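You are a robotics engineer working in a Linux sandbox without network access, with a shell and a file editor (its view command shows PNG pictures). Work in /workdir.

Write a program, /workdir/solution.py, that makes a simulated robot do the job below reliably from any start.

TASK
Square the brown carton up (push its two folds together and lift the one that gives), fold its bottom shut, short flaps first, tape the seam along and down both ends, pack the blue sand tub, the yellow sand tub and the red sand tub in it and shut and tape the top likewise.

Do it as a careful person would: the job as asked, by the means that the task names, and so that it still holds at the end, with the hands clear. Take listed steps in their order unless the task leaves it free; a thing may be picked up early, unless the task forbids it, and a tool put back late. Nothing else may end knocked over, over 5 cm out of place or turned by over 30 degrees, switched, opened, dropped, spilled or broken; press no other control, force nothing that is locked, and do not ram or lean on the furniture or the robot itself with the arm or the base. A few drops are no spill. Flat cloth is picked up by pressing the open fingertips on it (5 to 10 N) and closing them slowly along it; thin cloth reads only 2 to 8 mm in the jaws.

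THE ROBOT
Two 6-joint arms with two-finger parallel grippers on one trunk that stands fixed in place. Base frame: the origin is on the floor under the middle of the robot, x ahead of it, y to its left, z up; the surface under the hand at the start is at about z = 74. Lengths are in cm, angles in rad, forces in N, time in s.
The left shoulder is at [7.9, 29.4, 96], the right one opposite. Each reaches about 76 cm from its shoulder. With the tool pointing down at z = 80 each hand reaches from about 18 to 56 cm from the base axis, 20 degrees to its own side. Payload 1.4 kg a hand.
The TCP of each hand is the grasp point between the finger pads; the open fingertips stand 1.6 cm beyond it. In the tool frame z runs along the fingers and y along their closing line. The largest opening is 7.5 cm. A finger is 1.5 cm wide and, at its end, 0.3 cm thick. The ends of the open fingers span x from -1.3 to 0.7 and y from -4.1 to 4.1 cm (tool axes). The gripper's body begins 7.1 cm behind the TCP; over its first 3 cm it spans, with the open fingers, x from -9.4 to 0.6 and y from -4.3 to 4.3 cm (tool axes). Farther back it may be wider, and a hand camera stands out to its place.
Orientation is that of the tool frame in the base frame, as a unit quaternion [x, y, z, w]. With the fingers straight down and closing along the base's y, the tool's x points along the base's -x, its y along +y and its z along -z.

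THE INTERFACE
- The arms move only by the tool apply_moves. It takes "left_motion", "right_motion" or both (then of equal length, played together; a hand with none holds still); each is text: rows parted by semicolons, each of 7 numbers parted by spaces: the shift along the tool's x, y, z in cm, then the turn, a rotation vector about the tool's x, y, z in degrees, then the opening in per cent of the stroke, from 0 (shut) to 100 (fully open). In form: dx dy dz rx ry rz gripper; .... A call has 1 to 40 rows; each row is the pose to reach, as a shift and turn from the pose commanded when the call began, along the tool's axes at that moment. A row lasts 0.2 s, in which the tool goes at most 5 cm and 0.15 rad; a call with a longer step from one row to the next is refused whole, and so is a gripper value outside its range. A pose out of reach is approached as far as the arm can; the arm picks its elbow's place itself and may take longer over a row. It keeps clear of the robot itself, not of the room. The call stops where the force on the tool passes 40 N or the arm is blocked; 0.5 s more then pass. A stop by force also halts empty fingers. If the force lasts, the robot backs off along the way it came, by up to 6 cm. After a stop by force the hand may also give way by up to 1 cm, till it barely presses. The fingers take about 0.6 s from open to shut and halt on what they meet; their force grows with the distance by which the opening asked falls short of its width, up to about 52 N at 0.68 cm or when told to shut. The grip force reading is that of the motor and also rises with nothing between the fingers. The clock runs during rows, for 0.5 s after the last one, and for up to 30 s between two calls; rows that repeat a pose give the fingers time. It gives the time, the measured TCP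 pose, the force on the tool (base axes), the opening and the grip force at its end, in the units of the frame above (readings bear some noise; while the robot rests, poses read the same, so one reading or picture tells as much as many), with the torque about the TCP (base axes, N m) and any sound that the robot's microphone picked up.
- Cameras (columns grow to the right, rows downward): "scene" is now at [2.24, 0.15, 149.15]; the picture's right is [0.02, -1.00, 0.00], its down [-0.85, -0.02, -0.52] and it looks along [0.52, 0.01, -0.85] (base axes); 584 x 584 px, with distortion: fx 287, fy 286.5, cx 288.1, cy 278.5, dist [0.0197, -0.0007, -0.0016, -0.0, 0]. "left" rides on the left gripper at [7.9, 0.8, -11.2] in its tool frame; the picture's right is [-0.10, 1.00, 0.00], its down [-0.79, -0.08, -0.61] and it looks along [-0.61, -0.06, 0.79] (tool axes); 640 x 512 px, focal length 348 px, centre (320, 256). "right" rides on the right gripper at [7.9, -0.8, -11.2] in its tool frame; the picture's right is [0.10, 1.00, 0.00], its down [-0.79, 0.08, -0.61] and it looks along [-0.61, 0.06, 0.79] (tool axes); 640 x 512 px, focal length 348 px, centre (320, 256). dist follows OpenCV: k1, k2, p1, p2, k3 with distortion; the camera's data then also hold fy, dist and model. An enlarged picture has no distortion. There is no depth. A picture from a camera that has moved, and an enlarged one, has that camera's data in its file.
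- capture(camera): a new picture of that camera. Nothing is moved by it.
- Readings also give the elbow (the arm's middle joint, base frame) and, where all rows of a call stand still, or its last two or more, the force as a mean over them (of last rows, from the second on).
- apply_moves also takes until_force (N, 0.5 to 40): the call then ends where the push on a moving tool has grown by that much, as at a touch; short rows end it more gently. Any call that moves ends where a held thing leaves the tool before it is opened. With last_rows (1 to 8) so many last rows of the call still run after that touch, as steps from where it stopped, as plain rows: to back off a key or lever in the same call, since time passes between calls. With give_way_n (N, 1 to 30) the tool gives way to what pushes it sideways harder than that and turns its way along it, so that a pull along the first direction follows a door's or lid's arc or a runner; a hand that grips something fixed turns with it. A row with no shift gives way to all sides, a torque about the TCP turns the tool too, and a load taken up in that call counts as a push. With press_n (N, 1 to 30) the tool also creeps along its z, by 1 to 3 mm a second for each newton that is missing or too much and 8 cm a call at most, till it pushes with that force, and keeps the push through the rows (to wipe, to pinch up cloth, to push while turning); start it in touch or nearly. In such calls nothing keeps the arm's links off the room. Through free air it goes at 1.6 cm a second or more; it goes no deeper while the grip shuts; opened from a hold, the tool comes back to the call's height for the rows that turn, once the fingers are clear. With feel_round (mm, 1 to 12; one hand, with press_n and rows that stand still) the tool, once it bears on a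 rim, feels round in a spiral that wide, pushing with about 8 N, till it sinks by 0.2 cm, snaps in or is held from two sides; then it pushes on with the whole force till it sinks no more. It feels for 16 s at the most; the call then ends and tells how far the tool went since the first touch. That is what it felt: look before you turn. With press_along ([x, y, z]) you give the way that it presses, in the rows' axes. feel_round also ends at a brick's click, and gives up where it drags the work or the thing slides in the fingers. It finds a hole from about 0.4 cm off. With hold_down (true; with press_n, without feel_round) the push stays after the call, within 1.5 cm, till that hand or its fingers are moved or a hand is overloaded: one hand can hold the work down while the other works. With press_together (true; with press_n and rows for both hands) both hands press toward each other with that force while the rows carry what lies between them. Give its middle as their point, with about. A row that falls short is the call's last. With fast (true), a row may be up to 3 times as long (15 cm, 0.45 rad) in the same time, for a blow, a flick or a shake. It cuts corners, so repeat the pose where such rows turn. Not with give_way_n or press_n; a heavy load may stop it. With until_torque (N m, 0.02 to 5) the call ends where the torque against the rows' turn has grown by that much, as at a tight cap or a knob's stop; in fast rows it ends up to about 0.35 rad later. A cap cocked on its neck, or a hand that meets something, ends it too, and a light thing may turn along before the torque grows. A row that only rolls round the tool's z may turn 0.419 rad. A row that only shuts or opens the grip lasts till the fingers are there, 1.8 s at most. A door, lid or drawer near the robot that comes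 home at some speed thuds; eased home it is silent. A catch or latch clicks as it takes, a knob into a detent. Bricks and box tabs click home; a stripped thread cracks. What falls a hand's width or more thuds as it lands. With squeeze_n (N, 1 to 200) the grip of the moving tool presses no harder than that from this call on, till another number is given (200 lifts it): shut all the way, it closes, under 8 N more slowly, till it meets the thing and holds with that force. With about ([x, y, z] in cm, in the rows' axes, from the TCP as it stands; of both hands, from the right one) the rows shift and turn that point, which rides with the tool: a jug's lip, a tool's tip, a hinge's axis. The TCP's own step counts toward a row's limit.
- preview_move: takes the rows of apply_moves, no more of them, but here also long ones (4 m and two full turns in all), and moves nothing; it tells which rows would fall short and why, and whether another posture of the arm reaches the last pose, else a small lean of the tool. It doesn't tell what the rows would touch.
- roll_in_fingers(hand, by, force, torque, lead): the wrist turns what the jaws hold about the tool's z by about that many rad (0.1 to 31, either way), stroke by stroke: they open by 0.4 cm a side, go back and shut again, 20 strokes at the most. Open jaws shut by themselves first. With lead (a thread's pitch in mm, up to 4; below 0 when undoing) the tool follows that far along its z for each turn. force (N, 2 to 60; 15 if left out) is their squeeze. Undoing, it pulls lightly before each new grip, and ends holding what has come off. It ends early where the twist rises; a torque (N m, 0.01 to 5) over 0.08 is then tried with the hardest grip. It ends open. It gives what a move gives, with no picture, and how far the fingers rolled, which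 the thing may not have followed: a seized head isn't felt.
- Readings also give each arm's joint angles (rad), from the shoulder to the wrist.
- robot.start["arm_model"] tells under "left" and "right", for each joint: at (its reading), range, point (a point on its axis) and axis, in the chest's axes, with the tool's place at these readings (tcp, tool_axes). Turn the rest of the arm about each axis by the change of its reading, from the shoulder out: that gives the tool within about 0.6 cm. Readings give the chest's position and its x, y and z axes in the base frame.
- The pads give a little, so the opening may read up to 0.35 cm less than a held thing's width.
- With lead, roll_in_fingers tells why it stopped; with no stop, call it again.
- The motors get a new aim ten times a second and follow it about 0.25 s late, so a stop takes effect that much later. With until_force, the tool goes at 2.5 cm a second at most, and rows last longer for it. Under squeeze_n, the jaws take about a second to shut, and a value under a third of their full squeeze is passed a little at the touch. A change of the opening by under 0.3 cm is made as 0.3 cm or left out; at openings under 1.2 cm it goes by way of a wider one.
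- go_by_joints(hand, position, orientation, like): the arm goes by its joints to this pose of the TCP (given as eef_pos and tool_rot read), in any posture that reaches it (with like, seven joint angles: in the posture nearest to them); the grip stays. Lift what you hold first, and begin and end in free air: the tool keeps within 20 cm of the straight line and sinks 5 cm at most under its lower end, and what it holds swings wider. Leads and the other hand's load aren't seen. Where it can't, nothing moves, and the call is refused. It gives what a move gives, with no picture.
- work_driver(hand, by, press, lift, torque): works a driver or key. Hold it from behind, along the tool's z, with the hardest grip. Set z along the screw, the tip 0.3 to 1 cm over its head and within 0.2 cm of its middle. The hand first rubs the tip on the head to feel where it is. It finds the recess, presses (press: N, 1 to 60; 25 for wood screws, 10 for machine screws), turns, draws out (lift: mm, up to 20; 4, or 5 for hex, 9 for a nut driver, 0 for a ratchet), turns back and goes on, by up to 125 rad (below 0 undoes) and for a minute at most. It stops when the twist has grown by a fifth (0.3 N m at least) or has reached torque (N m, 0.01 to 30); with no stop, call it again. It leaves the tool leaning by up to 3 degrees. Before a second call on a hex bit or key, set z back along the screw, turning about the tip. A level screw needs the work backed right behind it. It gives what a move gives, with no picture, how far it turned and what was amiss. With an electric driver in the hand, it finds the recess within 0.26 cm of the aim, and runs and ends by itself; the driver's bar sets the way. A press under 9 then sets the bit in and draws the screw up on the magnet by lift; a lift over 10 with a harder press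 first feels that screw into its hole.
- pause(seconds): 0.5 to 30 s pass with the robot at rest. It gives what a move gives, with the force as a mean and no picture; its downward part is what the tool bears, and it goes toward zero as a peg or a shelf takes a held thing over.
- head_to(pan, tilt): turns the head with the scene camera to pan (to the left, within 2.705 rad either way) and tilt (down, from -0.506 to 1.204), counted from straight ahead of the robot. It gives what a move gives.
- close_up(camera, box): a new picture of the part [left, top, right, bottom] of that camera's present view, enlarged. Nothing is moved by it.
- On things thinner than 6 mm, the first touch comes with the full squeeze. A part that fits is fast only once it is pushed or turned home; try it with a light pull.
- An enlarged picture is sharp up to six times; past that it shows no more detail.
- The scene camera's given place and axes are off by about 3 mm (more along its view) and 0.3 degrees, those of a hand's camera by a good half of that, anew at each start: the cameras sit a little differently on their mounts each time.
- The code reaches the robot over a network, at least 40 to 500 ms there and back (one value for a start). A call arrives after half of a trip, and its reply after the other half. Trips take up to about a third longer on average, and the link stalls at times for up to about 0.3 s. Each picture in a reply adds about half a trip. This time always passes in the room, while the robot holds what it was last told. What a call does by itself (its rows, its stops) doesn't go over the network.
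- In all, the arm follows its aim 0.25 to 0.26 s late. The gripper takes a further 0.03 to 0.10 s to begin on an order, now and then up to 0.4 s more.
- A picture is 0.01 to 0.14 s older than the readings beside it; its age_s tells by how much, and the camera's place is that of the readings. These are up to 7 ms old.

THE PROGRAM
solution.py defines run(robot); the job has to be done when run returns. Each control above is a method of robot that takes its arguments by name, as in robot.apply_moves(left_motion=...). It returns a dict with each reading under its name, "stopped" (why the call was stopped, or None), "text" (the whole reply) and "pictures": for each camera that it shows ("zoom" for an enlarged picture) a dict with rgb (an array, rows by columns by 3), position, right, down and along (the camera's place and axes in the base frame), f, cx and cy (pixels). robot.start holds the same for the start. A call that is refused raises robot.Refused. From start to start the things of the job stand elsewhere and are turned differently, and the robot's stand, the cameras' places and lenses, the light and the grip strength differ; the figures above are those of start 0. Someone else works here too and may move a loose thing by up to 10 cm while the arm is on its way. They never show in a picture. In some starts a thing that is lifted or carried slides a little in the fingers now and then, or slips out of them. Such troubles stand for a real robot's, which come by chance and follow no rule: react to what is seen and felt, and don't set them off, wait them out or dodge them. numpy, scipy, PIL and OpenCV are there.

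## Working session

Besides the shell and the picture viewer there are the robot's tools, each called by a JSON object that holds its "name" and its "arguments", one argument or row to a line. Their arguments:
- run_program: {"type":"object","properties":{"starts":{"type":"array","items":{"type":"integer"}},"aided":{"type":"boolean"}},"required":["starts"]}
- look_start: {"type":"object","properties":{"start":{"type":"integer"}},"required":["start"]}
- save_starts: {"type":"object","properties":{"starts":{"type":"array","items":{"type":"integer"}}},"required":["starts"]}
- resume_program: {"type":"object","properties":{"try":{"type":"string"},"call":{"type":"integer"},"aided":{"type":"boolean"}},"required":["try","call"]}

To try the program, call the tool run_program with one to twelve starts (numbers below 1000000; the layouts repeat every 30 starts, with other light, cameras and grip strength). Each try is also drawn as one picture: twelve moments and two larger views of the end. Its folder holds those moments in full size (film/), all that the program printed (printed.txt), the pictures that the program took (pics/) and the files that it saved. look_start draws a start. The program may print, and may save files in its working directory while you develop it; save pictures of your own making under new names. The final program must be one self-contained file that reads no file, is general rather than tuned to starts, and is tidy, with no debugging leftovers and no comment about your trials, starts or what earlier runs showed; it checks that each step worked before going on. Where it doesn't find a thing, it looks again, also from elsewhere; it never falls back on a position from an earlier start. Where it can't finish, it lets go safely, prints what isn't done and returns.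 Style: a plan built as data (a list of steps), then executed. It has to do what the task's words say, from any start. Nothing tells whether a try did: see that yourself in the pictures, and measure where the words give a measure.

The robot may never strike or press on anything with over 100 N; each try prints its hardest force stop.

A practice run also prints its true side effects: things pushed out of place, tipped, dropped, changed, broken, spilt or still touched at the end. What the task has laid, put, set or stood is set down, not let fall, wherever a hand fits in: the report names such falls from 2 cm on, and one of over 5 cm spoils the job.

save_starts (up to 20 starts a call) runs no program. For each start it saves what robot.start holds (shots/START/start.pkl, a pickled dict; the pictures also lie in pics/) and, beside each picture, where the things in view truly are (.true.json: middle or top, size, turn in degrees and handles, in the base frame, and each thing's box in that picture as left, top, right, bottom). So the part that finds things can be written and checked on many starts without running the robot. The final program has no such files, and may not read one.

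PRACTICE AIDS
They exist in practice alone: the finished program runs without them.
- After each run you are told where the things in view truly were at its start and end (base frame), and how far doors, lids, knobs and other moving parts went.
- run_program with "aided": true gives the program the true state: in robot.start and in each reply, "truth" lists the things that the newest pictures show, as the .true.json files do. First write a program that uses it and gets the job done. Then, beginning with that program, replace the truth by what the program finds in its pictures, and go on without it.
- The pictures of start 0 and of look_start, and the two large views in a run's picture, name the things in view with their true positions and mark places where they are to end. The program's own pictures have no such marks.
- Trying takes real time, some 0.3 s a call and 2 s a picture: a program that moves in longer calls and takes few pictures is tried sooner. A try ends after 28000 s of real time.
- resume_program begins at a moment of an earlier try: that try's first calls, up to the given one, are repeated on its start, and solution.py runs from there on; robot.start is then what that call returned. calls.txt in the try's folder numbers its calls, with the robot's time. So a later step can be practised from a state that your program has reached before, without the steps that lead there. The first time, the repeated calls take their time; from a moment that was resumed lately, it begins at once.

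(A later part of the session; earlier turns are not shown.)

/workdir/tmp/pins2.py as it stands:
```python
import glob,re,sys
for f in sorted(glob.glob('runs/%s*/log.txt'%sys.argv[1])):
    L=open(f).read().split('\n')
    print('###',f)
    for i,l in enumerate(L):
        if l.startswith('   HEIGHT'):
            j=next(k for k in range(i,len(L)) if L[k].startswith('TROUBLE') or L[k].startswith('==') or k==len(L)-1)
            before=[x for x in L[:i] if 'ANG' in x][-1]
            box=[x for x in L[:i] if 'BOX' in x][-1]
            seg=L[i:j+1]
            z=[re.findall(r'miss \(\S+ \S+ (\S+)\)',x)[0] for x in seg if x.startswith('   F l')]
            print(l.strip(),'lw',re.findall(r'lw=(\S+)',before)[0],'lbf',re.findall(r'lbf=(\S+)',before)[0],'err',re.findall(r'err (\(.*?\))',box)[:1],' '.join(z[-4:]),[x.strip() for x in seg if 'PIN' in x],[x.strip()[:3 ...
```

{"name": "run_program", "arguments": {
  "starts": [197,47,194,53,1,17,137,77,107,23],
  "aided": true
}}

```text
start 197: the program ran to its end; ended at 282 s after 137 calls; force stops 0; side effects: none; picture: runs/128_start197/film.png
truly, at the start (base frame, cm): blue sand tub middle [49.8, 7.0, 76.5], turned -88.0 degrees; brown carton inside top [49.9, -22.3, 81.8], turned -105.0 degrees; yellow sand tub middle [55.7, -0.9, 76.5], turned -51.0 degrees; red sand tub middle [58.8, 8.5, 76.5], turned -81.0 degrees; brown carton front bottom flap middle [45.7, -21.2, 74.2], turned to 0.0 degrees (shut 90.0, open 0.0); brown carton back bottom flap middle [41.7, -35.6, 75.1], turned to 0.0 degrees (shut 90.0, open 0.0); brown carton left bottom flap middle [47.0, -17.9, 74.8], turned to 0.0 degrees (shut 90.0, open 0.0); brown carton back wall middle [50.3, -38.0, 75.1], turned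 to 178.0 degrees (shut 90.0, open 0.0); brown carton left wall middle [55.2, -20.1, 74.8], turned to 2.0 degrees (shut 90.0, open 0.0); folded yellow t-shirt middle [56.8, 30.8, 77.1], turned -89.0 degrees; folded yellow t-shirt middle [57.9, 30.1, 75.0], turned -91.0 degrees; brown carton left top flap middle [63.3, -22.3, 74.8], turned to 0.0 degrees (shut 90.0, open 0.0); brown carton front top flap middle [62.8, -25.8, 74.2], turned to 0.0 degrees (shut 90.0, open 0.0); brown carton back top flap middle [58.9, -40.3, 75.1], turned to 0.0 degrees (shut 90.0, open 0.0)
truly, at the end (base frame, cm): brown carton middle [58.3, -20.9, 74.2], turned -88.0 degrees; blue sand tub middle [49.8, 7.0, 76.5], turned -88.0 degrees; yellow sand tub middle [56.1, -0.1, 76.5], turned -53.0 degrees; red sand tub middle [58.8, 8.5, 76.5], turned -81.0 degrees; brown carton right bottom flap middle [50.2, -32.3, 81.9], turned to 0.0 degrees (shut 90.0, open 0.0); folded yellow t-shirt middle [56.8, 30.8, 77.1], turned -89.0 degrees; brown carton back bottom flap middle [49.4, -21.0, 89.5], turned to 0.4 degrees (shut 90.0, open 0.0); folded yellow t-shirt middle [57.9, 30.1, 75.0], turned -91.0 degrees
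truly, parts that move: brown carton front bottom flap turns from 90 (shut) to 0 (open) degrees: 0 at the start, 0 to 0.5 on the way, -0 at the end; brown carton back bottom flap turns from 90 (shut) to 0 (open) degrees: 0 at the start, 0 to 0.4 on the way, 0.4 at the end; brown carton left bottom flap turns from 90 (shut) to 0 (open) degrees: 0 at the start, 0 to 0.4 on the way, 0.3 at the end; brown carton back wall turns from 90 (shut) to 0 (open) degrees: 178 at the start, 45 to 178 on the way, 89.6 at the end; brown carton left wall turns from 90 (shut) to 0 (open) degrees: 2 at the start, 2 to 135 on the way, 90.4 at the end; brown carton left top flap turns from 90 (shut) to 0 (open) degrees: 0 at the start, 0 to 0 on the way, 0 at the end; brown carton front top flap turns from 90 (shut) to 0 (open) degrees: 0 at the start, 0 to 0 on the way, 0 at the end; brown carton back top flap turns from 90 (shut) to 0 (open) degrees: 0 at the start, 0 to 0 on the way, 0 at the end

start 47: the program ran to its end; ended at 279 s after 137 calls; force stops 0; side effects: none; picture: runs/128_start47/film.png
truly, at the start (base frame, cm): blue sand tub middle [49.8, 7.0, 76.5], turned -88.0 degrees; brown carton inside top [49.9, -22.3, 81.8], turned -105.0 degrees; yellow sand tub middle [55.7, -0.9, 76.5], turned -51.0 degrees; red sand tub middle [58.8, 8.5, 76.5], turned -81.0 degrees; brown carton back bottom flap middle [41.7, -35.6, 75.1], turned to 0.0 degrees (shut 90.0, open 0.0); brown carton front bottom flap middle [45.7, -21.2, 74.2], turned to 0.0 degrees (shut 90.0, open 0.0); brown carton left bottom flap middle [47.0, -17.9, 74.8], turned to 0.0 degrees (shut 90.0, open 0.0); brown carton back wall middle [50.3, -38.0, 75.1], turned to 178.0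 degrees (shut 90.0, open 0.0); brown carton left wall middle [55.2, -20.1, 74.8], turned to 2.0 degrees (shut 90.0, open 0.0); brown carton back top flap middle [58.9, -40.3, 75.1], turned to 0.0 degrees (shut 90.0, open 0.0); brown carton front top flap middle [62.8, -25.8, 74.2], turned to 0.0 degrees (shut 90.0, open 0.0); brown carton left top flap middle [63.3, -22.3, 74.8], turned to 0.0 degrees (shut 90.0, open 0.0); folded yellow t-shirt middle [56.8, 30.8, 77.1], turned -89.0 degrees; folded yellow t-shirt middle [57.9, 30.1, 75.0], turned -91.0 degrees; order tray middle [55.2, 4.0, 74.6], turned -69.0 degrees
truly, at the end (base frame, cm): brown carton middle [58.0, -20.7, 74.2], turned -89.0 degrees; blue sand tub middle [49.8, 7.0, 76.5], turned -88.0 degrees; yellow sand tub middle [55.9, -0.2, 76.5], turned -54.0 degrees; red sand tub middle [58.8, 8.5, 76.5], turned -81.0 degrees; brown carton right bottom flap middle [49.6, -31.9, 81.9], turned to 0.0 degrees (shut 90.0, open 0.0); folded yellow t-shirt middle [56.8, 30.8, 77.1], turned -89.0 degrees; brown carton back bottom flap middle [49.1, -20.7, 89.5], turned to 0.4 degrees (shut 90.0, open 0.0); folded yellow t-shirt middle [57.9, 30.1, 75.0], turned -91.0 degrees
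truly, parts that move: brown carton back bottom flap turns from 90 (shut) to 0 (open) degrees: 0 at the start, 0 to 0.4 on the way, 0.4 at the end; brown carton front bottom flap turns from 90 (shut) to 0 (open) degrees: 0 at the start, 0 to 0.1 on the way, -0 at the end; brown carton left bottom flap turns from 90 (shut) to 0 (open) degrees: 0 at the start, 0 to 0.4 on the way, 0.4 at the end; brown carton back wall turns from 90 (shut) to 0 (open) degrees: 178 at the start, 45 to 178 on the way, 89.7 at the end; brown carton left wall turns from 90 (shut) to 0 (open) degrees: 2 at the start, 2 to 135 on the way, 90.3 at the end; brown carton back top flap turns from 90 (shut) to 0 (open) degrees: 0 at the start, 0 to 0 on the way, 0 at the end; brown carton front top flap turns from 90 (shut) to 0 (open) degrees: 0 at the start, 0 to 0 on the way, 0 at the end; brown carton left top flap turns from 90 (shut) to 0 (open) degrees: 0 at the start, 0 to 0 on the way, 0 at the end

start 194: the program ran to its end; ended at 282 s after 138 calls; force stops 0; side effects: none; picture: runs/128_start194/film.png
truly, at the start (base frame, cm): blue sand tub middle [49.5, 3.7, 76.5], turned -109.0 degrees; brown carton inside top [47.0, -26.0, 81.8], turned -90.0 degrees; yellow sand tub middle [52.3, -5.7, 76.5], turned -71.0 degrees; red sand tub middle [58.5, 2.0, 76.5], turned -102.0 degrees; brown carton left bottom flap middle [43.0, -22.5, 74.8], turned to 0.0 degrees (shut 90.0, open 0.0); brown carton front bottom flap middle [42.6, -26.0, 74.2], turned to 0.0 degrees (shut 90.0, open 0.0); brown carton back bottom flap middle [42.6, -41.0, 75.1], turned to 0.0 degrees (shut 90.0, open 0.0); brown carton left wall middle [51.5, -22.5, 74.8], turned to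 2.0 degrees (shut 90.0, open 0.0); folded yellow t-shirt middle [51.8, 25.8, 77.1], turned -89.0 degrees; folded yellow t-shirt middle [52.9, 25.1, 75.0], turned -91.0 degrees; brown carton back wall middle [51.5, -41.0, 75.1], turned to 178.0 degrees (shut 90.0, open 0.0); brown carton left top flap middle [60.0, -22.5, 74.8], turned to 0.0 degrees (shut 90.0, open 0.0); brown carton front top flap middle [60.4, -26.0, 74.2], turned to 0.0 degrees (shut 90.0, open 0.0); order tray middle [53.5, -1.0, 74.6], turned -90.0 degrees; brown carton back top flap middle [60.4, -41.0, 75.1], turned to 0.0 degrees (shut 90.0, open 0.0); white dish middle [72.5, 28.0, 75.1], turned -90.0 degrees
truly, at the end (base frame, cm): brown carton middle [52.8, -25.2, 74.2], turned -89.0 degrees; blue sand tub middle [49.5, 3.7, 76.5], turned -109.0 degrees; yellow sand tub middle [52.4, -4.8, 76.5], turned -75.0 degrees; red sand tub middle [58.5, 2.0, 76.5], turned -102.0 degrees; brown carton right bottom flap middle [44.4, -36.4, 81.9], turned to 0.0 degrees (shut 90.0, open 0.0); brown carton back bottom flap middle [43.9, -25.2, 89.5], turned to 0.4 degrees (shut 90.0, open 0.0); brown carton right wall middle [52.9, -36.3, 81.9], turned to 90.3 degrees (shut 90.0, open 0.0); folded yellow t-shirt middle [51.8, 25.8, 77.1], turned -89.0 degrees; folded yellow t-shirt middle [52.9, 25.1, 75.0], turned -91.0 degrees; brown carton front bottom flap middle [43.9, -25.3, 74.2], turned to -0.0 degrees (shut 90.0, open 0.0); brown carton back wall middle [52.8, -25.1, 89.5], turned to 89.7 degrees (shut 90.0, open 0.0)
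truly, parts that move: brown carton left bottom flap turns from 90 (shut) to 0 (open) degrees: 0 at the start, 0 to 0.3 on the way, 0 at the end; brown carton front bottom flap turns from 90 (shut) to 0 (open) degrees: 0 at the start, -0.1 to 0.1 on the way, -0 at the end; brown carton back bottom flap turns from 90 (shut) to 0 (open) degrees: 0 at the start, 0 to 0.4 on the way, 0.4 at the end; brown carton left wall turns from 90 (shut) to 0 (open) degrees: 2 at the start, 2 to 135 on the way, 90.3 at the end; brown carton back wall turns from 90 (shut) to 0 (open) degrees: 178 at the start, 45 to 178 on the way, 89.7 at the end; brown carton left top flap turns from 90 (shut) to 0 (open) degrees: 0 at the start, 0 to 0 on the way, 0 at the end; brown carton front top flap turns from 90 (shut) to 0 (open) degrees: 0 at the start, 0 to 0 on the way, 0 at the end; brown carton back top flap turns from 90 (shut) to 0 (open) degrees: 0 at the start, 0 to 0 on the way, 0 at the end

start 53: the program ran to its end; ended at 290 s after 138 calls; force stops 0; side effects: none; picture: runs/128_start53/film.png
truly, at the start (base frame, cm): brown carton middle [41.4, -25.7, 74.2], turned -85.0 degrees; blue sand tub middle [49.1, 4.8, 76.5], turned -113.0 degrees; brown carton inside top [36.9, -26.0, 81.8], turned -85.0 degrees; yellow sand tub middle [51.3, -4.8, 76.5], turned -75.0 degrees; red sand tub middle [58.0, 2.5, 76.5], turned -106.0 degrees; brown carton front bottom flap middle [32.5, -26.4, 74.2], turned to 0.0 degrees (shut 90.0, open 0.0); brown carton left bottom flap middle [32.6, -22.9, 74.8], turned to 0.0 degrees (shut 90.0, open 0.0); brown carton left wall middle [41.0, -22.2, 74.8], turned to 2.0 degrees (shut 90.0, open 0.0); brown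 carton back bottom flap middle [33.8, -41.4, 75.1], turned to 0.0 degrees (shut 90.0, open 0.0); brown carton back wall middle [42.7, -40.6, 75.1], turned to 178.0 degrees (shut 90.0, open 0.0); brown carton left top flap middle [49.5, -21.4, 74.8], turned to 0.0 degrees (shut 90.0, open 0.0); brown carton front top flap middle [50.2, -24.9, 74.2], turned to 0.0 degrees (shut 90.0, open 0.0); brown carton back top flap middle [51.5, -39.8, 75.1], turned to 0.0 degrees (shut 90.0, open 0.0); folded yellow t-shirt middle [46.8, 25.8, 77.1], turned -89.0 degrees; folded yellow t-shirt middle [47.9, 25.1, 75.0], turned -91.0 degrees; order tray middle [52.8, -0.2, 74.6], turned -94.0 degrees
truly, at the end (base frame, cm): brown carton middle [51.9, -23.3, 74.2], turned -87.0 degrees; blue sand tub middle [49.1, 4.8, 76.5], turned -113.0 degrees; yellow sand tub middle [51.3, -4.8, 76.5], turned -75.0 degrees; red sand tub middle [58.0, 2.5, 76.5], turned -106.0 degrees; brown carton right bottom flap middle [44.0, -34.8, 81.9], turned to 0.0 degrees (shut 90.0, open 0.0); brown carton back bottom flap middle [43.1, -23.6, 89.5], turned to 0.0 degrees (shut 90.0, open 0.0); folded yellow t-shirt middle [46.8, 25.8, 77.1], turned -89.0 degrees; folded yellow t-shirt middle [47.9, 25.1, 75.0], turned -91.0 degrees; brown carton right wall middle [52.5, -34.4, 81.9], turned to 90.4 degrees (shut 90.0, open 0.0); brown carton back wall middle [51.9, -23.1, 89.5], turned to 89.6 degrees (shut 90.0, open 0.0); brown carton front bottom flap middle [43.1, -23.7, 74.2], turned to -0.1 degrees (shut 90.0, open 0.0); red tape gun middle [50.4, -66.9, 76.9], turned -8.0 degrees
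truly, parts that move: brown carton front bottom flap turns from 90 (shut) to 0 (open) degrees: 0 at the start, -0.1 to 0.1 on the way, -0.1 at the end; brown carton left bottom flap turns from 90 (shut) to 0 (open) degrees: 0 at the start, 0 to 0.3 on the way, 0.2 at the end; brown carton left wall turns from 90 (shut) to 0 (open) degrees: 2 at the start, 2 to 135 on the way, 90.4 at the end; brown carton back bottom flap turns from 90 (shut) to 0 (open) degrees: 0 at the start, 0 to 0 on the way, 0 at the end; brown carton back wall turns from 90 (shut) to 0 (open) degrees: 178 at the start, 45 to 178 on the way, 89.6 at the end; brown carton left top flap turns from 90 (shut) to 0 (open) degrees: 0 at the start, 0 to 0 on the way, 0 at the end; brown carton front top flap turns from 90 (shut) to 0 (open) degrees: 0 at the start, 0 to 0.1 on the way, 0.1 at the end; brown carton back top flap turns from 90 (shut) to 0 (open) degrees: 0 at the start, 0 to 0 on the way, 0 at the end

start 1: the program ran to its end; ended at 286 s after 138 calls; force stops 0; side effects: none; picture: runs/128_start1/film.png
truly, at the start (base frame, cm): brown carton middle [46.4, -19.4, 74.2], turned -78.0 degrees; blue sand tub middle [48.6, 13.9, 76.5], turned -108.0 degrees; brown carton inside top [42.1, -20.3, 81.8], turned -78.0 degrees; yellow sand tub middle [51.6, 4.6, 76.5], turned -70.0 degrees; red sand tub middle [57.7, 12.4, 76.5], turned -101.0 degrees; brown carton left bottom flap middle [37.4, -17.7, 74.8], turned to 0.0 degrees (shut 90.0, open 0.0); brown carton front bottom flap middle [37.8, -21.3, 74.2], turned to 0.0 degrees (shut 90.0, open 0.0); brown carton left wall middle [45.7, -15.9, 74.8], turned to 2.0 degrees (shut 90.0, open 0.0); brown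 carton back bottom flap middle [41.0, -35.9, 75.1], turned to 0.0 degrees (shut 90.0, open 0.0); folded yellow t-shirt middle [51.8, 35.8, 77.1], turned -89.0 degrees; brown carton left top flap middle [54.0, -14.1, 74.8], turned to 0.0 degrees (shut 90.0, open 0.0); brown carton back wall middle [49.7, -34.0, 75.1], turned to 178.0 degrees (shut 90.0, open 0.0); brown carton front top flap middle [55.1, -17.5, 74.2], turned to 0.0 degrees (shut 90.0, open 0.0); folded yellow t-shirt middle [52.9, 35.1, 75.0], turned -91.0 degrees; brown carton back top flap middle [58.3, -32.1, 75.1], turned to 0.0 degrees (shut 90.0, open 0.0); order tray middle [52.7, 9.3, 74.6], turned -89.0 degrees
truly, at the end (base frame, cm): brown carton middle [52.9, -19.6, 74.2], turned -89.0 degrees; blue sand tub middle [48.6, 13.9, 76.5], turned -108.0 degrees; yellow sand tub middle [51.6, 4.6, 76.5], turned -70.0 degrees; red sand tub middle [57.7, 12.4, 76.5], turned -101.0 degrees; brown carton right bottom flap middle [44.7, -31.0, 81.9], turned to 0.0 degrees (shut 90.0, open 0.0); folded yellow t-shirt middle [51.8, 35.8, 77.1], turned -89.0 degrees; folded yellow t-shirt middle [52.9, 35.1, 75.0], turned -91.0 degrees; brown carton back bottom flap middle [44.0, -19.8, 89.5], turned to 0.4 degrees (shut 90.0, open 0.0); brown carton right wall middle [53.2, -30.8, 81.9], turned to 90.3 degrees (shut 90.0, open 0.0)
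truly, parts that move: brown carton left bottom flap turns from 90 (shut) to 0 (open) degrees: 0 at the start, 0 to 0.3 on the way, 0.3 at the end; brown carton front bottom flap turns from 90 (shut) to 0 (open) degrees: 0 at the start, -0.1 to 0.1 on the way, -0 at the end; brown carton left wall turns from 90 (shut) to 0 (open) degrees: 2 at the start, 2 to 135 on the way, 90.3 at the end; brown carton back bottom flap turns from 90 (shut) to 0 (open) degrees: 0 at the start, 0 to 0.4 on the way, 0.4 at the end; brown carton left top flap turns from 90 (shut) to 0 (open) degrees: 0 at the start, 0 to 0 on the way, 0 at the end; brown carton back wall turns from 90 (shut) to 0 (open) degrees: 178 at the start, 45 to 178 on the way, 89.7 at the end; brown carton front top flap turns from 90 (shut) to 0 (open) degrees: 0 at the start, 0 to 0 on the way, 0 at the end; brown carton back top flap turns from 90 (shut) to 0 (open) degrees: 0 at the start, 0 to 0 on the way, 0 at the end

start 17: the program ran to its end; ended at 345 s after 137 calls; force stops 0; side effects: none; picture: runs/128_start17/film.png
truly, at the start (base frame, cm): blue sand tub middle [49.8, 7.0, 76.5], turned -88.0 degrees; brown carton inside top [49.9, -22.3, 81.8], turned -105.0 degrees; yellow sand tub middle [55.7, -0.9, 76.5], turned -51.0 degrees; red sand tub middle [58.8, 8.5, 76.5], turned -81.0 degrees; brown carton left bottom flap middle [47.0, -17.9, 74.8], turned to 0.0 degrees (shut 90.0, open 0.0); brown carton front bottom flap middle [45.7, -21.2, 74.2], turned to 0.0 degrees (shut 90.0, open 0.0); brown carton back bottom flap middle [41.7, -35.6, 75.1], turned to 0.0 degrees (shut 90.0, open 0.0); brown carton left wall middle [55.2, -20.1, 74.8], turned to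 2.0 degrees (shut 90.0, open 0.0); brown carton back wall middle [50.3, -38.0, 75.1], turned to 178.0 degrees (shut 90.0, open 0.0); folded yellow t-shirt middle [56.8, 30.8, 77.1], turned -89.0 degrees; folded yellow t-shirt middle [57.9, 30.1, 75.0], turned -91.0 degrees; order tray middle [55.2, 4.0, 74.6], turned -69.0 degrees; brown carton left top flap middle [63.3, -22.3, 74.8], turned to 0.0 degrees (shut 90.0, open 0.0); brown carton front top flap middle [62.8, -25.8, 74.2], turned to 0.0 degrees (shut 90.0, open 0.0)
truly, at the end (base frame, cm): brown carton middle [58.0, -20.4, 74.2], turned -88.0 degrees; blue sand tub middle [49.8, 7.0, 76.5], turned -88.0 degrees; yellow sand tub middle [56.1, 0.0, 76.5], turned -53.0 degrees; red sand tub middle [58.8, 8.5, 76.5], turned -81.0 degrees; brown carton right bottom flap middle [49.9, -31.8, 81.9], turned to 0.0 degrees (shut 90.0, open 0.0); folded yellow t-shirt middle [56.8, 30.8, 77.1], turned -89.0 degrees; brown carton back bottom flap middle [49.2, -20.5, 89.5], turned to 0.4 degrees (shut 90.0, open 0.0); folded yellow t-shirt middle [57.9, 30.1, 75.0], turned -91.0 degrees
truly, parts that move: brown carton left bottom flap turns from 90 (shut) to 0 (open) degrees: 0 at the start, 0 to 0.3 on the way, 0.2 at the end; brown carton front bottom flap turns from 90 (shut) to 0 (open) degrees: 0 at the start, 0 to 0.1 on the way, -0 at the end; brown carton back bottom flap turns from 90 (shut) to 0 (open) degrees: 0 at the start, 0 to 0.4 on the way, 0.4 at the end; brown carton left wall turns from 90 (shut) to 0 (open) degrees: 2 at the start, 2 to 135 on the way, 90.7 at the end; brown carton back wall turns from 90 (shut) to 0 (open) degrees: 178 at the start, 45 to 178 on the way, 89.3 at the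 end; brown carton left top flap turns from 90 (shut) to 0 (open) degrees: 0 at the start, 0 to 0 on the way, 0 at the end; brown carton front top flap turns from 90 (shut) to 0 (open) degrees: 0 at the start, 0 to 0 on the way, 0 at the end; brown carton right bottom flap turns from 90 (shut) to 0 (open) degrees: -0 at the start, -0 to -0 on the way, 0 at the end

start 137: the program ran to its end; ended at 287 s after 137 calls; force stops 0; side effects: none; picture: runs/128_start137/film.png
truly, at the start (base frame, cm): brown carton middle [54.2, -23.5, 74.2], turned -105.0 degrees; blue sand tub middle [49.8, 7.0, 76.5], turned -88.0 degrees; brown carton inside top [49.9, -22.3, 81.8], turned -105.0 degrees; yellow sand tub middle [55.7, -0.9, 76.5], turned -51.0 degrees; red sand tub middle [58.8, 8.5, 76.5], turned -81.0 degrees; order tray middle [55.2, 4.0, 74.6], turned -69.0 degrees; brown carton left bottom flap middle [47.0, -17.9, 74.8], turned to 0.0 degrees (shut 90.0, open 0.0); brown carton front bottom flap middle [45.7, -21.2, 74.2], turned to 0.0 degrees (shut 90.0, open 0.0); brown carton back bottom flap middle [41.7, -35.6, 75.1], turned to 0.0 degrees (shut 90.0, open 0.0); brown carton left wall middle [55.2, -20.1, 74.8], turned to 2.0 degrees (shut 90.0, open 0.0); folded yellow t-shirt middle [56.8, 30.8, 77.1], turned -89.0 degrees; folded yellow t-shirt middle [57.9, 30.1, 75.0], turned -91.0 degrees; brown carton back wall middle [50.3, -38.0, 75.1], turned to 178.0 degrees (shut 90.0, open 0.0); brown carton left top flap middle [63.3, -22.3, 74.8], turned to 0.0 degrees (shut 90.0, open 0.0); brown carton front top flap middle [62.8, -25.8, 74.2], turned to 0.0 degrees (shut 90.0, open 0.0)
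truly, at the end (base frame, cm): brown carton middle [58.1, -20.7, 74.2], turned -89.0 degrees; blue sand tub middle [49.8, 7.0, 76.5], turned -88.0 degrees; brown carton inside top [53.6, -20.8, 81.9], turned -89.0 degrees; yellow sand tub middle [56.0, -0.1, 76.5], turned -55.0 degrees; red sand tub middle [58.8, 8.5, 76.5], turned -81.0 degrees; brown carton right bottom flap middle [49.9, -32.1, 81.9], turned to 0.0 degrees (shut 90.0, open 0.0); brown carton back bottom flap middle [49.2, -20.8, 89.5], turned to 0.4 degrees (shut 90.0, open 0.0); folded yellow t-shirt middle [56.8, 30.8, 77.1], turned -89.0 degrees; folded yellow t-shirt middle [57.9, 30.1, 75.0], turned -91.0 degrees
truly, parts that move: brown carton left bottom flap turns from 90 (shut) to 0 (open) degrees: 0 at the start, 0 to 0.4 on the way, 0.4 at the end; brown carton front bottom flap turns from 90 (shut) to 0 (open) degrees: 0 at the start, 0 to 0.2 on the way, -0 at the end; brown carton back bottom flap turns from 90 (shut) to 0 (open) degrees: 0 at the start, 0 to 0.4 on the way, 0.4 at the end; brown carton left wall turns from 90 (shut) to 0 (open) degrees: 2 at the start, 2 to 135 on the way, 90.3 at the end; brown carton back wall turns from 90 (shut) to 0 (open) degrees: 178 at the start, 45 to 178 on the way, 89.7 at the end; brown carton left top flap turns from 90 (shut) to 0 (open) degrees: 0 at the start, 0 to 0 on the way, 0 at the end; brown carton front top flap turns from 90 (shut) to 0 (open) degrees: 0 at the start, 0 to 0 on the way, 0 at the end; brown carton right bottom flap turns from 90 (shut) to 0 (open) degrees: -0 at the start, -0 to -0 on the way, 0 at the end

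start 77: the program ran to its end; ended at 334 s after 137 calls; force stops 0; side effects: none; picture: runs/128_start77/film.png
truly, at the start (base frame, cm): blue sand tub middle [49.8, 7.0, 76.5], turned -88.0 degrees; brown carton inside top [49.9, -22.3, 81.8], turned -105.0 degrees; yellow sand tub middle [55.7, -0.9, 76.5], turned -51.0 degrees; red sand tub middle [58.8, 8.5, 76.5], turned -81.0 degrees; brown carton front bottom flap middle [45.7, -21.2, 74.2], turned to 0.0 degrees (shut 90.0, open 0.0); brown carton left bottom flap middle [47.0, -17.9, 74.8], turned to 0.0 degrees (shut 90.0, open 0.0); brown carton back bottom flap middle [41.7, -35.6, 75.1], turned to 0.0 degrees (shut 90.0, open 0.0); brown carton left wall middle [55.2, -20.1, 74.8], turned to 2.0 degrees (shut 90.0, open 0.0); brown carton back wall middle [50.3, -38.0, 75.1], turned to 178.0 degrees (shut 90.0, open 0.0); folded yellow t-shirt middle [56.8, 30.8, 77.1], turned -89.0 degrees; folded yellow t-shirt middle [57.9, 30.1, 75.0], turned -91.0 degrees; brown carton left top flap middle [63.3, -22.3, 74.8], turned to 0.0 degrees (shut 90.0, open 0.0); brown carton front top flap middle [62.8, -25.8, 74.2], turned to 0.0 degrees (shut 90.0, open 0.0); brown carton back top flap middle [58.9, -40.3, 75.1], turned to 0.0 degrees (shut 90.0, open 0.0); order tray middle [55.2, 4.0, 74.6], turned -69.0 degrees
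truly, at the end (base frame, cm): brown carton middle [58.0, -20.4, 74.2], turned -88.0 degrees; blue sand tub middle [49.8, 7.0, 76.5], turned -88.0 degrees; yellow sand tub middle [56.0, -0.2, 76.5], turned -52.0 degrees; red sand tub middle [58.8, 8.5, 76.5], turned -81.0 degrees; brown carton right bottom flap middle [49.9, -31.8, 81.9], turned to 0.0 degrees (shut 90.0, open 0.0); folded yellow t-shirt middle [56.8, 30.8, 77.1], turned -89.0 degrees; brown carton back bottom flap middle [49.1, -20.6, 89.5], turned to 0.4 degrees (shut 90.0, open 0.0); folded yellow t-shirt middle [57.9, 30.1, 75.0], turned -91.0 degrees
truly, parts that move: brown carton front bottom flap turns from 90 (shut) to 0 (open) degrees: 0 at the start, 0 to 0.1 on the way, -0 at the end; brown carton left bottom flap turns from 90 (shut) to 0 (open) degrees: 0 at the start, 0 to 0.4 on the way, 0.4 at the end; brown carton back bottom flap turns from 90 (shut) to 0 (open) degrees: 0 at the start, 0 to 0.4 on the way, 0.4 at the end; brown carton left wall turns from 90 (shut) to 0 (open) degrees: 2 at the start, 2 to 135 on the way, 90.6 at the end; brown carton back wall turns from 90 (shut) to 0 (open) degrees: 178 at the start, 45 to 178 on the way, 89.4 at the end; brown carton left top flap turns from 90 (shut) to 0 (open) degrees: 0 at the start, 0 to 0 on the way, 0 at the end; brown carton front top flap turns from 90 (shut) to 0 (open) degrees: 0 at the start, 0 to 0.2 on the way, 0.2 at the end; brown carton back top flap turns from 90 (shut) to 0 (open) degrees: 0 at the start, 0 to 0 on the way, 0 at the end

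start 107: the program ran to its end; ended at 305 s after 137 calls; force stops 0; side effects: none; picture: runs/128_start107/film.png
truly, at the start (base frame, cm): blue sand tub middle [49.8, 7.0, 76.5], turned -88.0 degrees; brown carton inside top [49.9, -22.3, 81.8], turned -105.0 degrees; yellow sand tub middle [55.7, -0.9, 76.5], turned -51.0 degrees; red sand tub middle [58.8, 8.5, 76.5], turned -81.0 degrees; brown carton left bottom flap middle [47.0, -17.9, 74.8], turned to 0.0 degrees (shut 90.0, open 0.0); brown carton front bottom flap middle [45.7, -21.2, 74.2], turned to 0.0 degrees (shut 90.0, open 0.0); brown carton back bottom flap middle [41.7, -35.6, 75.1], turned to 0.0 degrees (shut 90.0, open 0.0); folded yellow t-shirt middle [56.8, 30.8, 77.1], turned -89.0 degrees; brown carton left wall middle [55.2, -20.1, 74.8], turned to 2.0 degrees (shut 90.0, open 0.0); folded yellow t-shirt middle [57.9, 30.1, 75.0], turned -91.0 degrees; brown carton back wall middle [50.3, -38.0, 75.1], turned to 178.0 degrees (shut 90.0, open 0.0); order tray middle [55.2, 4.0, 74.6], turned -69.0 degrees; brown carton left top flap middle [63.3, -22.3, 74.8], turned to 0.0 degrees (shut 90.0, open 0.0); brown carton front top flap middle [62.8, -25.8, 74.2], turned to 0.0 degrees (shut 90.0, open 0.0)
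truly, at the end (base frame, cm): brown carton middle [58.4, -20.8, 74.2], turned -89.0 degrees; blue sand tub middle [49.8, 7.0, 76.5], turned -88.0 degrees; yellow sand tub middle [56.0, 0.1, 76.5], turned -54.0 degrees; red sand tub middle [58.8, 8.5, 76.5], turned -81.0 degrees; brown carton right bottom flap middle [50.2, -32.1, 81.9], turned to 0.0 degrees (shut 90.0, open 0.0); folded yellow t-shirt middle [56.8, 30.8, 77.1], turned -89.0 degrees; brown carton back bottom flap middle [49.5, -20.9, 89.5], turned to 0.4 degrees (shut 90.0, open 0.0); folded yellow t-shirt middle [57.9, 30.1, 75.0], turned -91.0 degrees
truly, parts that move: brown carton left bottom flap turns from 90 (shut) to 0 (open) degrees: 0 at the start, 0 to 0.4 on the way, 0.4 at the end; brown carton front bottom flap turns from 90 (shut) to 0 (open) degrees: 0 at the start, 0 to 0.2 on the way, -0 at the end; brown carton back bottom flap turns from 90 (shut) to 0 (open) degrees: 0 at the start, 0 to 0.4 on the way, 0.4 at the end; brown carton left wall turns from 90 (shut) to 0 (open) degrees: 2 at the start, 2 to 135 on the way, 90.5 at the end; brown carton back wall turns from 90 (shut) to 0 (open) degrees: 178 at the start, 45 to 178 on the way, 89.5 at the end; brown carton left top flap turns from 90 (shut) to 0 (open) degrees: 0 at the start, 0 to 0 on the way, 0 at the end; brown carton front top flap turns from 90 (shut) to 0 (open) degrees: 0 at the start, 0 to 0 on the way, 0 at the end; brown carton right bottom flap turns from 90 (shut) to 0 (open) degrees: -0 at the start, -0 to -0 on the way, 0 at the end

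start 23: the program ran to its end; ended at 292 s after 139 calls; force stops 0; side effects: none; picture: runs/128_start23/film.png
truly, at the start (base frame, cm): brown carton middle [41.4, -25.7, 74.2], turned -85.0 degrees; blue sand tub middle [49.1, 4.8, 76.5], turned -113.0 degrees; brown carton inside top [36.9, -26.0, 81.8], turned -85.0 degrees; yellow sand tub middle [51.3, -4.8, 76.5], turned -75.0 degrees; red sand tub middle [58.0, 2.5, 76.5], turned -106.0 degrees; brown carton left bottom flap middle [32.6, -22.9, 74.8], turned to 0.0 degrees (shut 90.0, open 0.0); brown carton front bottom flap middle [32.5, -26.4, 74.2], turned to 0.0 degrees (shut 90.0, open 0.0); brown carton left wall middle [41.0, -22.2, 74.8], turned to 2.0 degrees (shut 90.0, open 0.0); brown carton left top flap middle [49.5, -21.4, 74.8], turned to 0.0 degrees (shut 90.0, open 0.0); brown carton front top flap middle [50.2, -24.9, 74.2], turned to 0.0 degrees (shut 90.0, open 0.0); folded yellow t-shirt middle [46.8, 25.8, 77.1], turned -89.0 degrees; brown carton back bottom flap middle [33.8, -41.4, 75.1], turned to 0.0 degrees (shut 90.0, open 0.0); brown carton back wall middle [42.7, -40.6, 75.1], turned to 178.0 degrees (shut 90.0, open 0.0); folded yellow t-shirt middle [47.9, 25.1, 75.0], turned -91.0 degrees; brown carton back top flap middle [51.5, -39.8, 75.1], turned to 0.0 degrees (shut 90.0, open 0.0); order tray middle [52.8, -0.2, 74.6], turned -94.0 degrees
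truly, at the end (base frame, cm): brown carton middle [53.0, -23.1, 74.2], turned -89.0 degrees; blue sand tub middle [49.1, 4.8, 76.5], turned -113.0 degrees; yellow sand tub middle [51.3, -4.8, 76.5], turned -75.0 degrees; red sand tub middle [58.0, 2.5, 76.5], turned -106.0 degrees; brown carton right bottom flap middle [44.7, -34.4, 81.9], turned to 0.0 degrees (shut 90.0, open 0.0); folded yellow t-shirt middle [46.8, 25.8, 77.1], turned -89.0 degrees; brown carton back bottom flap middle [44.2, -23.2, 89.5], turned to 0.0 degrees (shut 90.0, open 0.0); folded yellow t-shirt middle [47.9, 25.1, 75.0], turned -91.0 degrees; brown carton right wall middle [53.2, -34.3, 81.9], turned to 90.2 degrees (shut 90.0, open 0.0); red tape gun middle [50.4, -66.9, 76.9], turned -8.0 degrees; brown carton back wall middle [53.0, -23.0, 89.5], turned to 89.8 degrees (shut 90.0, open 0.0); brown carton front bottom flap middle [44.1, -23.2, 74.2], turned to -0.1 degrees (shut 90.0, open 0.0)
truly, parts that move: brown carton left bottom flap turns from 90 (shut) to 0 (open) degrees: 0 at the start, 0 to 0.3 on the way, 0.3 at the end; brown carton front bottom flap turns from 90 (shut) to 0 (open) degrees: 0 at the start, -0.1 to 0.1 on the way, -0.1 at the end; brown carton left wall turns from 90 (shut) to 0 (open) degrees: 2 at the start, 2 to 135 on the way, 90.2 at the end; brown carton left top flap turns from 90 (shut) to 0 (open) degrees: 0 at the start, 0 to 0 on the way, 0 at the end; brown carton front top flap turns from 90 (shut) to 0 (open) degrees: 0 at the start, 0 to 0 on the way, 0 at the end; brown carton back bottom flap turns from 90 (shut) to 0 (open) degrees: 0 at the start, 0 to 0 on the way, 0 at the end; brown carton back wall turns from 90 (shut) to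 0 (open) degrees: 178 at the start, 45 to 178 on the way, 89.8 at the end; brown carton back top flap turns from 90 (shut) to 0 (open) degrees: 0 at the start, 0 to 0 on the way, 0 at the end
```

```bash
cd /workdir && ./py tmp/pins2.py 128 | cut -c1-260; dev/final.sh tmp/final_v4.py; diff tmp/final_v3.py tmp/final_v4.py
```

```text
### runs/128_start1/log.txt
HEIGHT 0.6 lw 2 lbf 0 err ['(-0.3 0.1 0.1)'] -0.1 -0.5 -0.1 0.0 ['PIN (3.2 -0.6 0.4) (-0.4 -0.2 -0.3)'] ['OPENING (1.0 -0.4 0.9 0.0) misfit 0'] 
### runs/128_start107/log.txt
HEIGHT 0.6 lw 2 lbf 0 err ['(0.5 -0.2 0.1)'] -0.5 -0.6 0.1 0.1 ['PIN (3.1 -0.5 0.2) (-0.2 -0.1 -0.1)'] ['OPENING (1.2 -0.1 -0.2 -1.9) misfit'] 
### runs/128_start137/log.txt
HEIGHT 0.6 lw 2 lbf 0 err ['(0.2 -0.3 0.1)'] -0.2 -0.6 0.0 0.1 ['PIN (3.2 -0.6 0.3) (-0.3 -0.1 -0.2)'] ['OPENING (1.2 -0.1 0.3 -2.4) misfit '] 
### runs/128_start17/log.txt
HEIGHT 0.6 lw 2 lbf 0 err ['(0.2 0.0 0.1)'] -0.4 -0.5 0.1 0.2 ['PIN (3.2 -0.6 0.2) (-0.2 -0.1 -0.1)'] ['OPENING (0.9 0.3 0.6 -1.9) misfit 0'] 
### runs/128_start194/log.txt
HEIGHT 0.6 lw 2 lbf 0 err ['(0.4 -0.3 0.3)'] -0.2 -0.8 0.2 -0.0 ['PIN (3.0 -0.7 0.4) (-0.4 -0.2 -0.3)'] ['OPENING (1.0 -0.3 0.6 -0.3) misfit '] 
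### runs/128_start197/log.txt
HEIGHT 0.6 lw 2 lbf 0 err ['(-0.0 -0.1 0.1)'] -0.0 -0.8 -0.0 -0.0 ['PIN (3.0 -0.6 0.2) (-0.2 -0.1 -0.1)'] ['OPENING (1.1 0.0 0.9 -2.3) misfit 0'] 
### runs/128_start23/log.txt
HEIGHT 0.6 lw 2 lbf 0 err ['(-1.0 0.2 0.0)'] -0.1 -0.1 0.0 0.0 ['PIN (3.1 -0.6 0.4) (-0.2 -0.2 -0.3)'] ['OPENING (0.6 -0.1 1.3 -1.3) misfit '] 
### runs/128_start47/log.txt
HEIGHT 0.6 lw 2 lbf 0 err ['(0.4 0.0 0.0)'] -0.2 -0.9 0.2 0.2 ['PIN (3.2 -0.5 0.2) (-0.2 -0.1 -0.1)'] ['OPENING (1.3 0.2 -0.3 -2.0) misfit '] 
### runs/128_start53/log.txt
HEIGHT 0.6 lw 2 lbf 0 err ['(-0.0 -0.5 0.1)'] -0.0 -0.3 -0.1 0.0 ['PIN (3.1 -0.5 0.4) (-0.3 -0.2 -0.3)'] ['OPENING (0.6 -0.1 1.3 -2.6) misfit '] 
### runs/128_start77/log.txt
HEIGHT 0.6 lw 2 lbf 0 err ['(0.6 0.3 -0.0)'] -0.4 -0.5 -0.0 0.2 ['PIN (3.1 -0.5 0.2) (-0.3 -0.2 -0.1)'] ['OPENING (1.2 0.1 0.1 -1.4) misfit 0'] 
2268 tmp/final_v4.py
unused top: []
unused methods: []
unused attrs: ['__doc__']
undefined: []
longest 137 over 140: 0
210a211,214
>     def elbow(self, way):
>         """How far the elbow is bent at a waypoint. A stretched arm keeps its height badly."""
>         return self.solve(way.p - way.R @ self.point, way.R)[0][2]
> 
1219c1223,1224
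<     return job.stance != FLAT or lies_in_place(job, job.flat, 2.2, 6)
---
>     """A carton that gapes has to be pressed flat again, or the finger would pass under its fold."""
>     return job.stance != FLAT or lies_in_place(job, job.flat, 2.2, 6) and job.carton[3] < 9
1260,1262c1265,1267
<     place = level(place, rig.feel(arm, place + 0.7 * Z) + 0.3)
<     rig.follow(only=Z, left=[Way(place + ahead * n, force=NO_PUSH) for ahead in (0, 0, 0.6, 1.2, 1.8, 2.4)])
<     rig.move(left=Way(place + 3.2 * n - 1.2 * Z), step=0.5)
---
>     place = level(place, rig.feel(arm, place + 0.7 * Z))
>     rig.follow(only=Z, left=[Way(place + ahead * n + 0.6 * Z, force=NO_PUSH) for ahead in (0, 0, 0.6, 1.2, 1.8, 2.4)])
>     rig.move(left=Way(place + 3.2 * n - 0.9 * Z), step=0.5)
1270a1276,1283
> def is_opening(job, skew):
>     """Whether the walls part as the fold is lifted. If not, the hand would shove the flat carton across the table."""
>     view, colours, hidden = glance(job, job.rig.blocks['carton'].centre, 26)
>     values, _ = fit_outline(view, carton_evidence(job, view, colours, hidden),
>                             lambda values: carton_shape(LYING, np.r_[values, 0, 0, 0, 0]), [np.r_[job.carton[:3], skew]], (1, 1, 4, 4))
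>     return values[3] > 0.7 * skew
> 
> 
1278,1279d1290
<     R_left = turn(s, -38) @ lean(flat.yaw - 180, 25)
<     R_right = turn(n, 40) @ turn(s, -27) @ lean(flat.yaw - 90)
1281a1293,1295
>     R_left = max((turn(s, -38) @ lean(flat.yaw - 180, tilt) for tilt in (25, 30, 35, 40)),
>                  key=lambda R: min(0.9, rig.left.elbow(Way(pin + 3.2 * n, R))))
>     R_right = turn(n, 40) @ turn(s, -27) @ lean(flat.yaw - 90)
1298c1312
<         return Way(hinge + radius * out, R, force=-push * out * max(0, 1 - angle / 90))
---
>         return Way(hinge + radius * out, R, force=-push * out * (1 - angle / 150))
1300c1314,1318
<     rig.move(right=[arc(a, 14.5, 4) for a in range(5, 91, 5)] + [arc(a, 13.5, 4) for a in range(95, 138, 6)], step=1.5)
---
>     rig.move(right=[arc(a, 14.5, 4) for a in range(5, 46, 5)], step=1.5)
>     if not is_opening(job, 45):
>         rig.move(right=[arc(a, 14.5, 0) for a in range(40, -1, -10)], step=1.5)
>         raise Trouble('the flat carton does not open')
>     rig.move(right=[arc(a, 14.5, 4) for a in range(50, 91, 5)] + [arc(a, 13.5, 4) for a in range(95, 138, 6)], step=1.5)
```

```bash
cd /workdir && rm -rf tmp/src_v4 && cp -r src tmp/src_v4 && cp tmp/final_v4.py solution.py && md5sum solution.py && grep -n "DEV\|truth\|open(" solution.py
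```

```text
e8ddc9152ac0c39527bca4407bece555  solution.py
```

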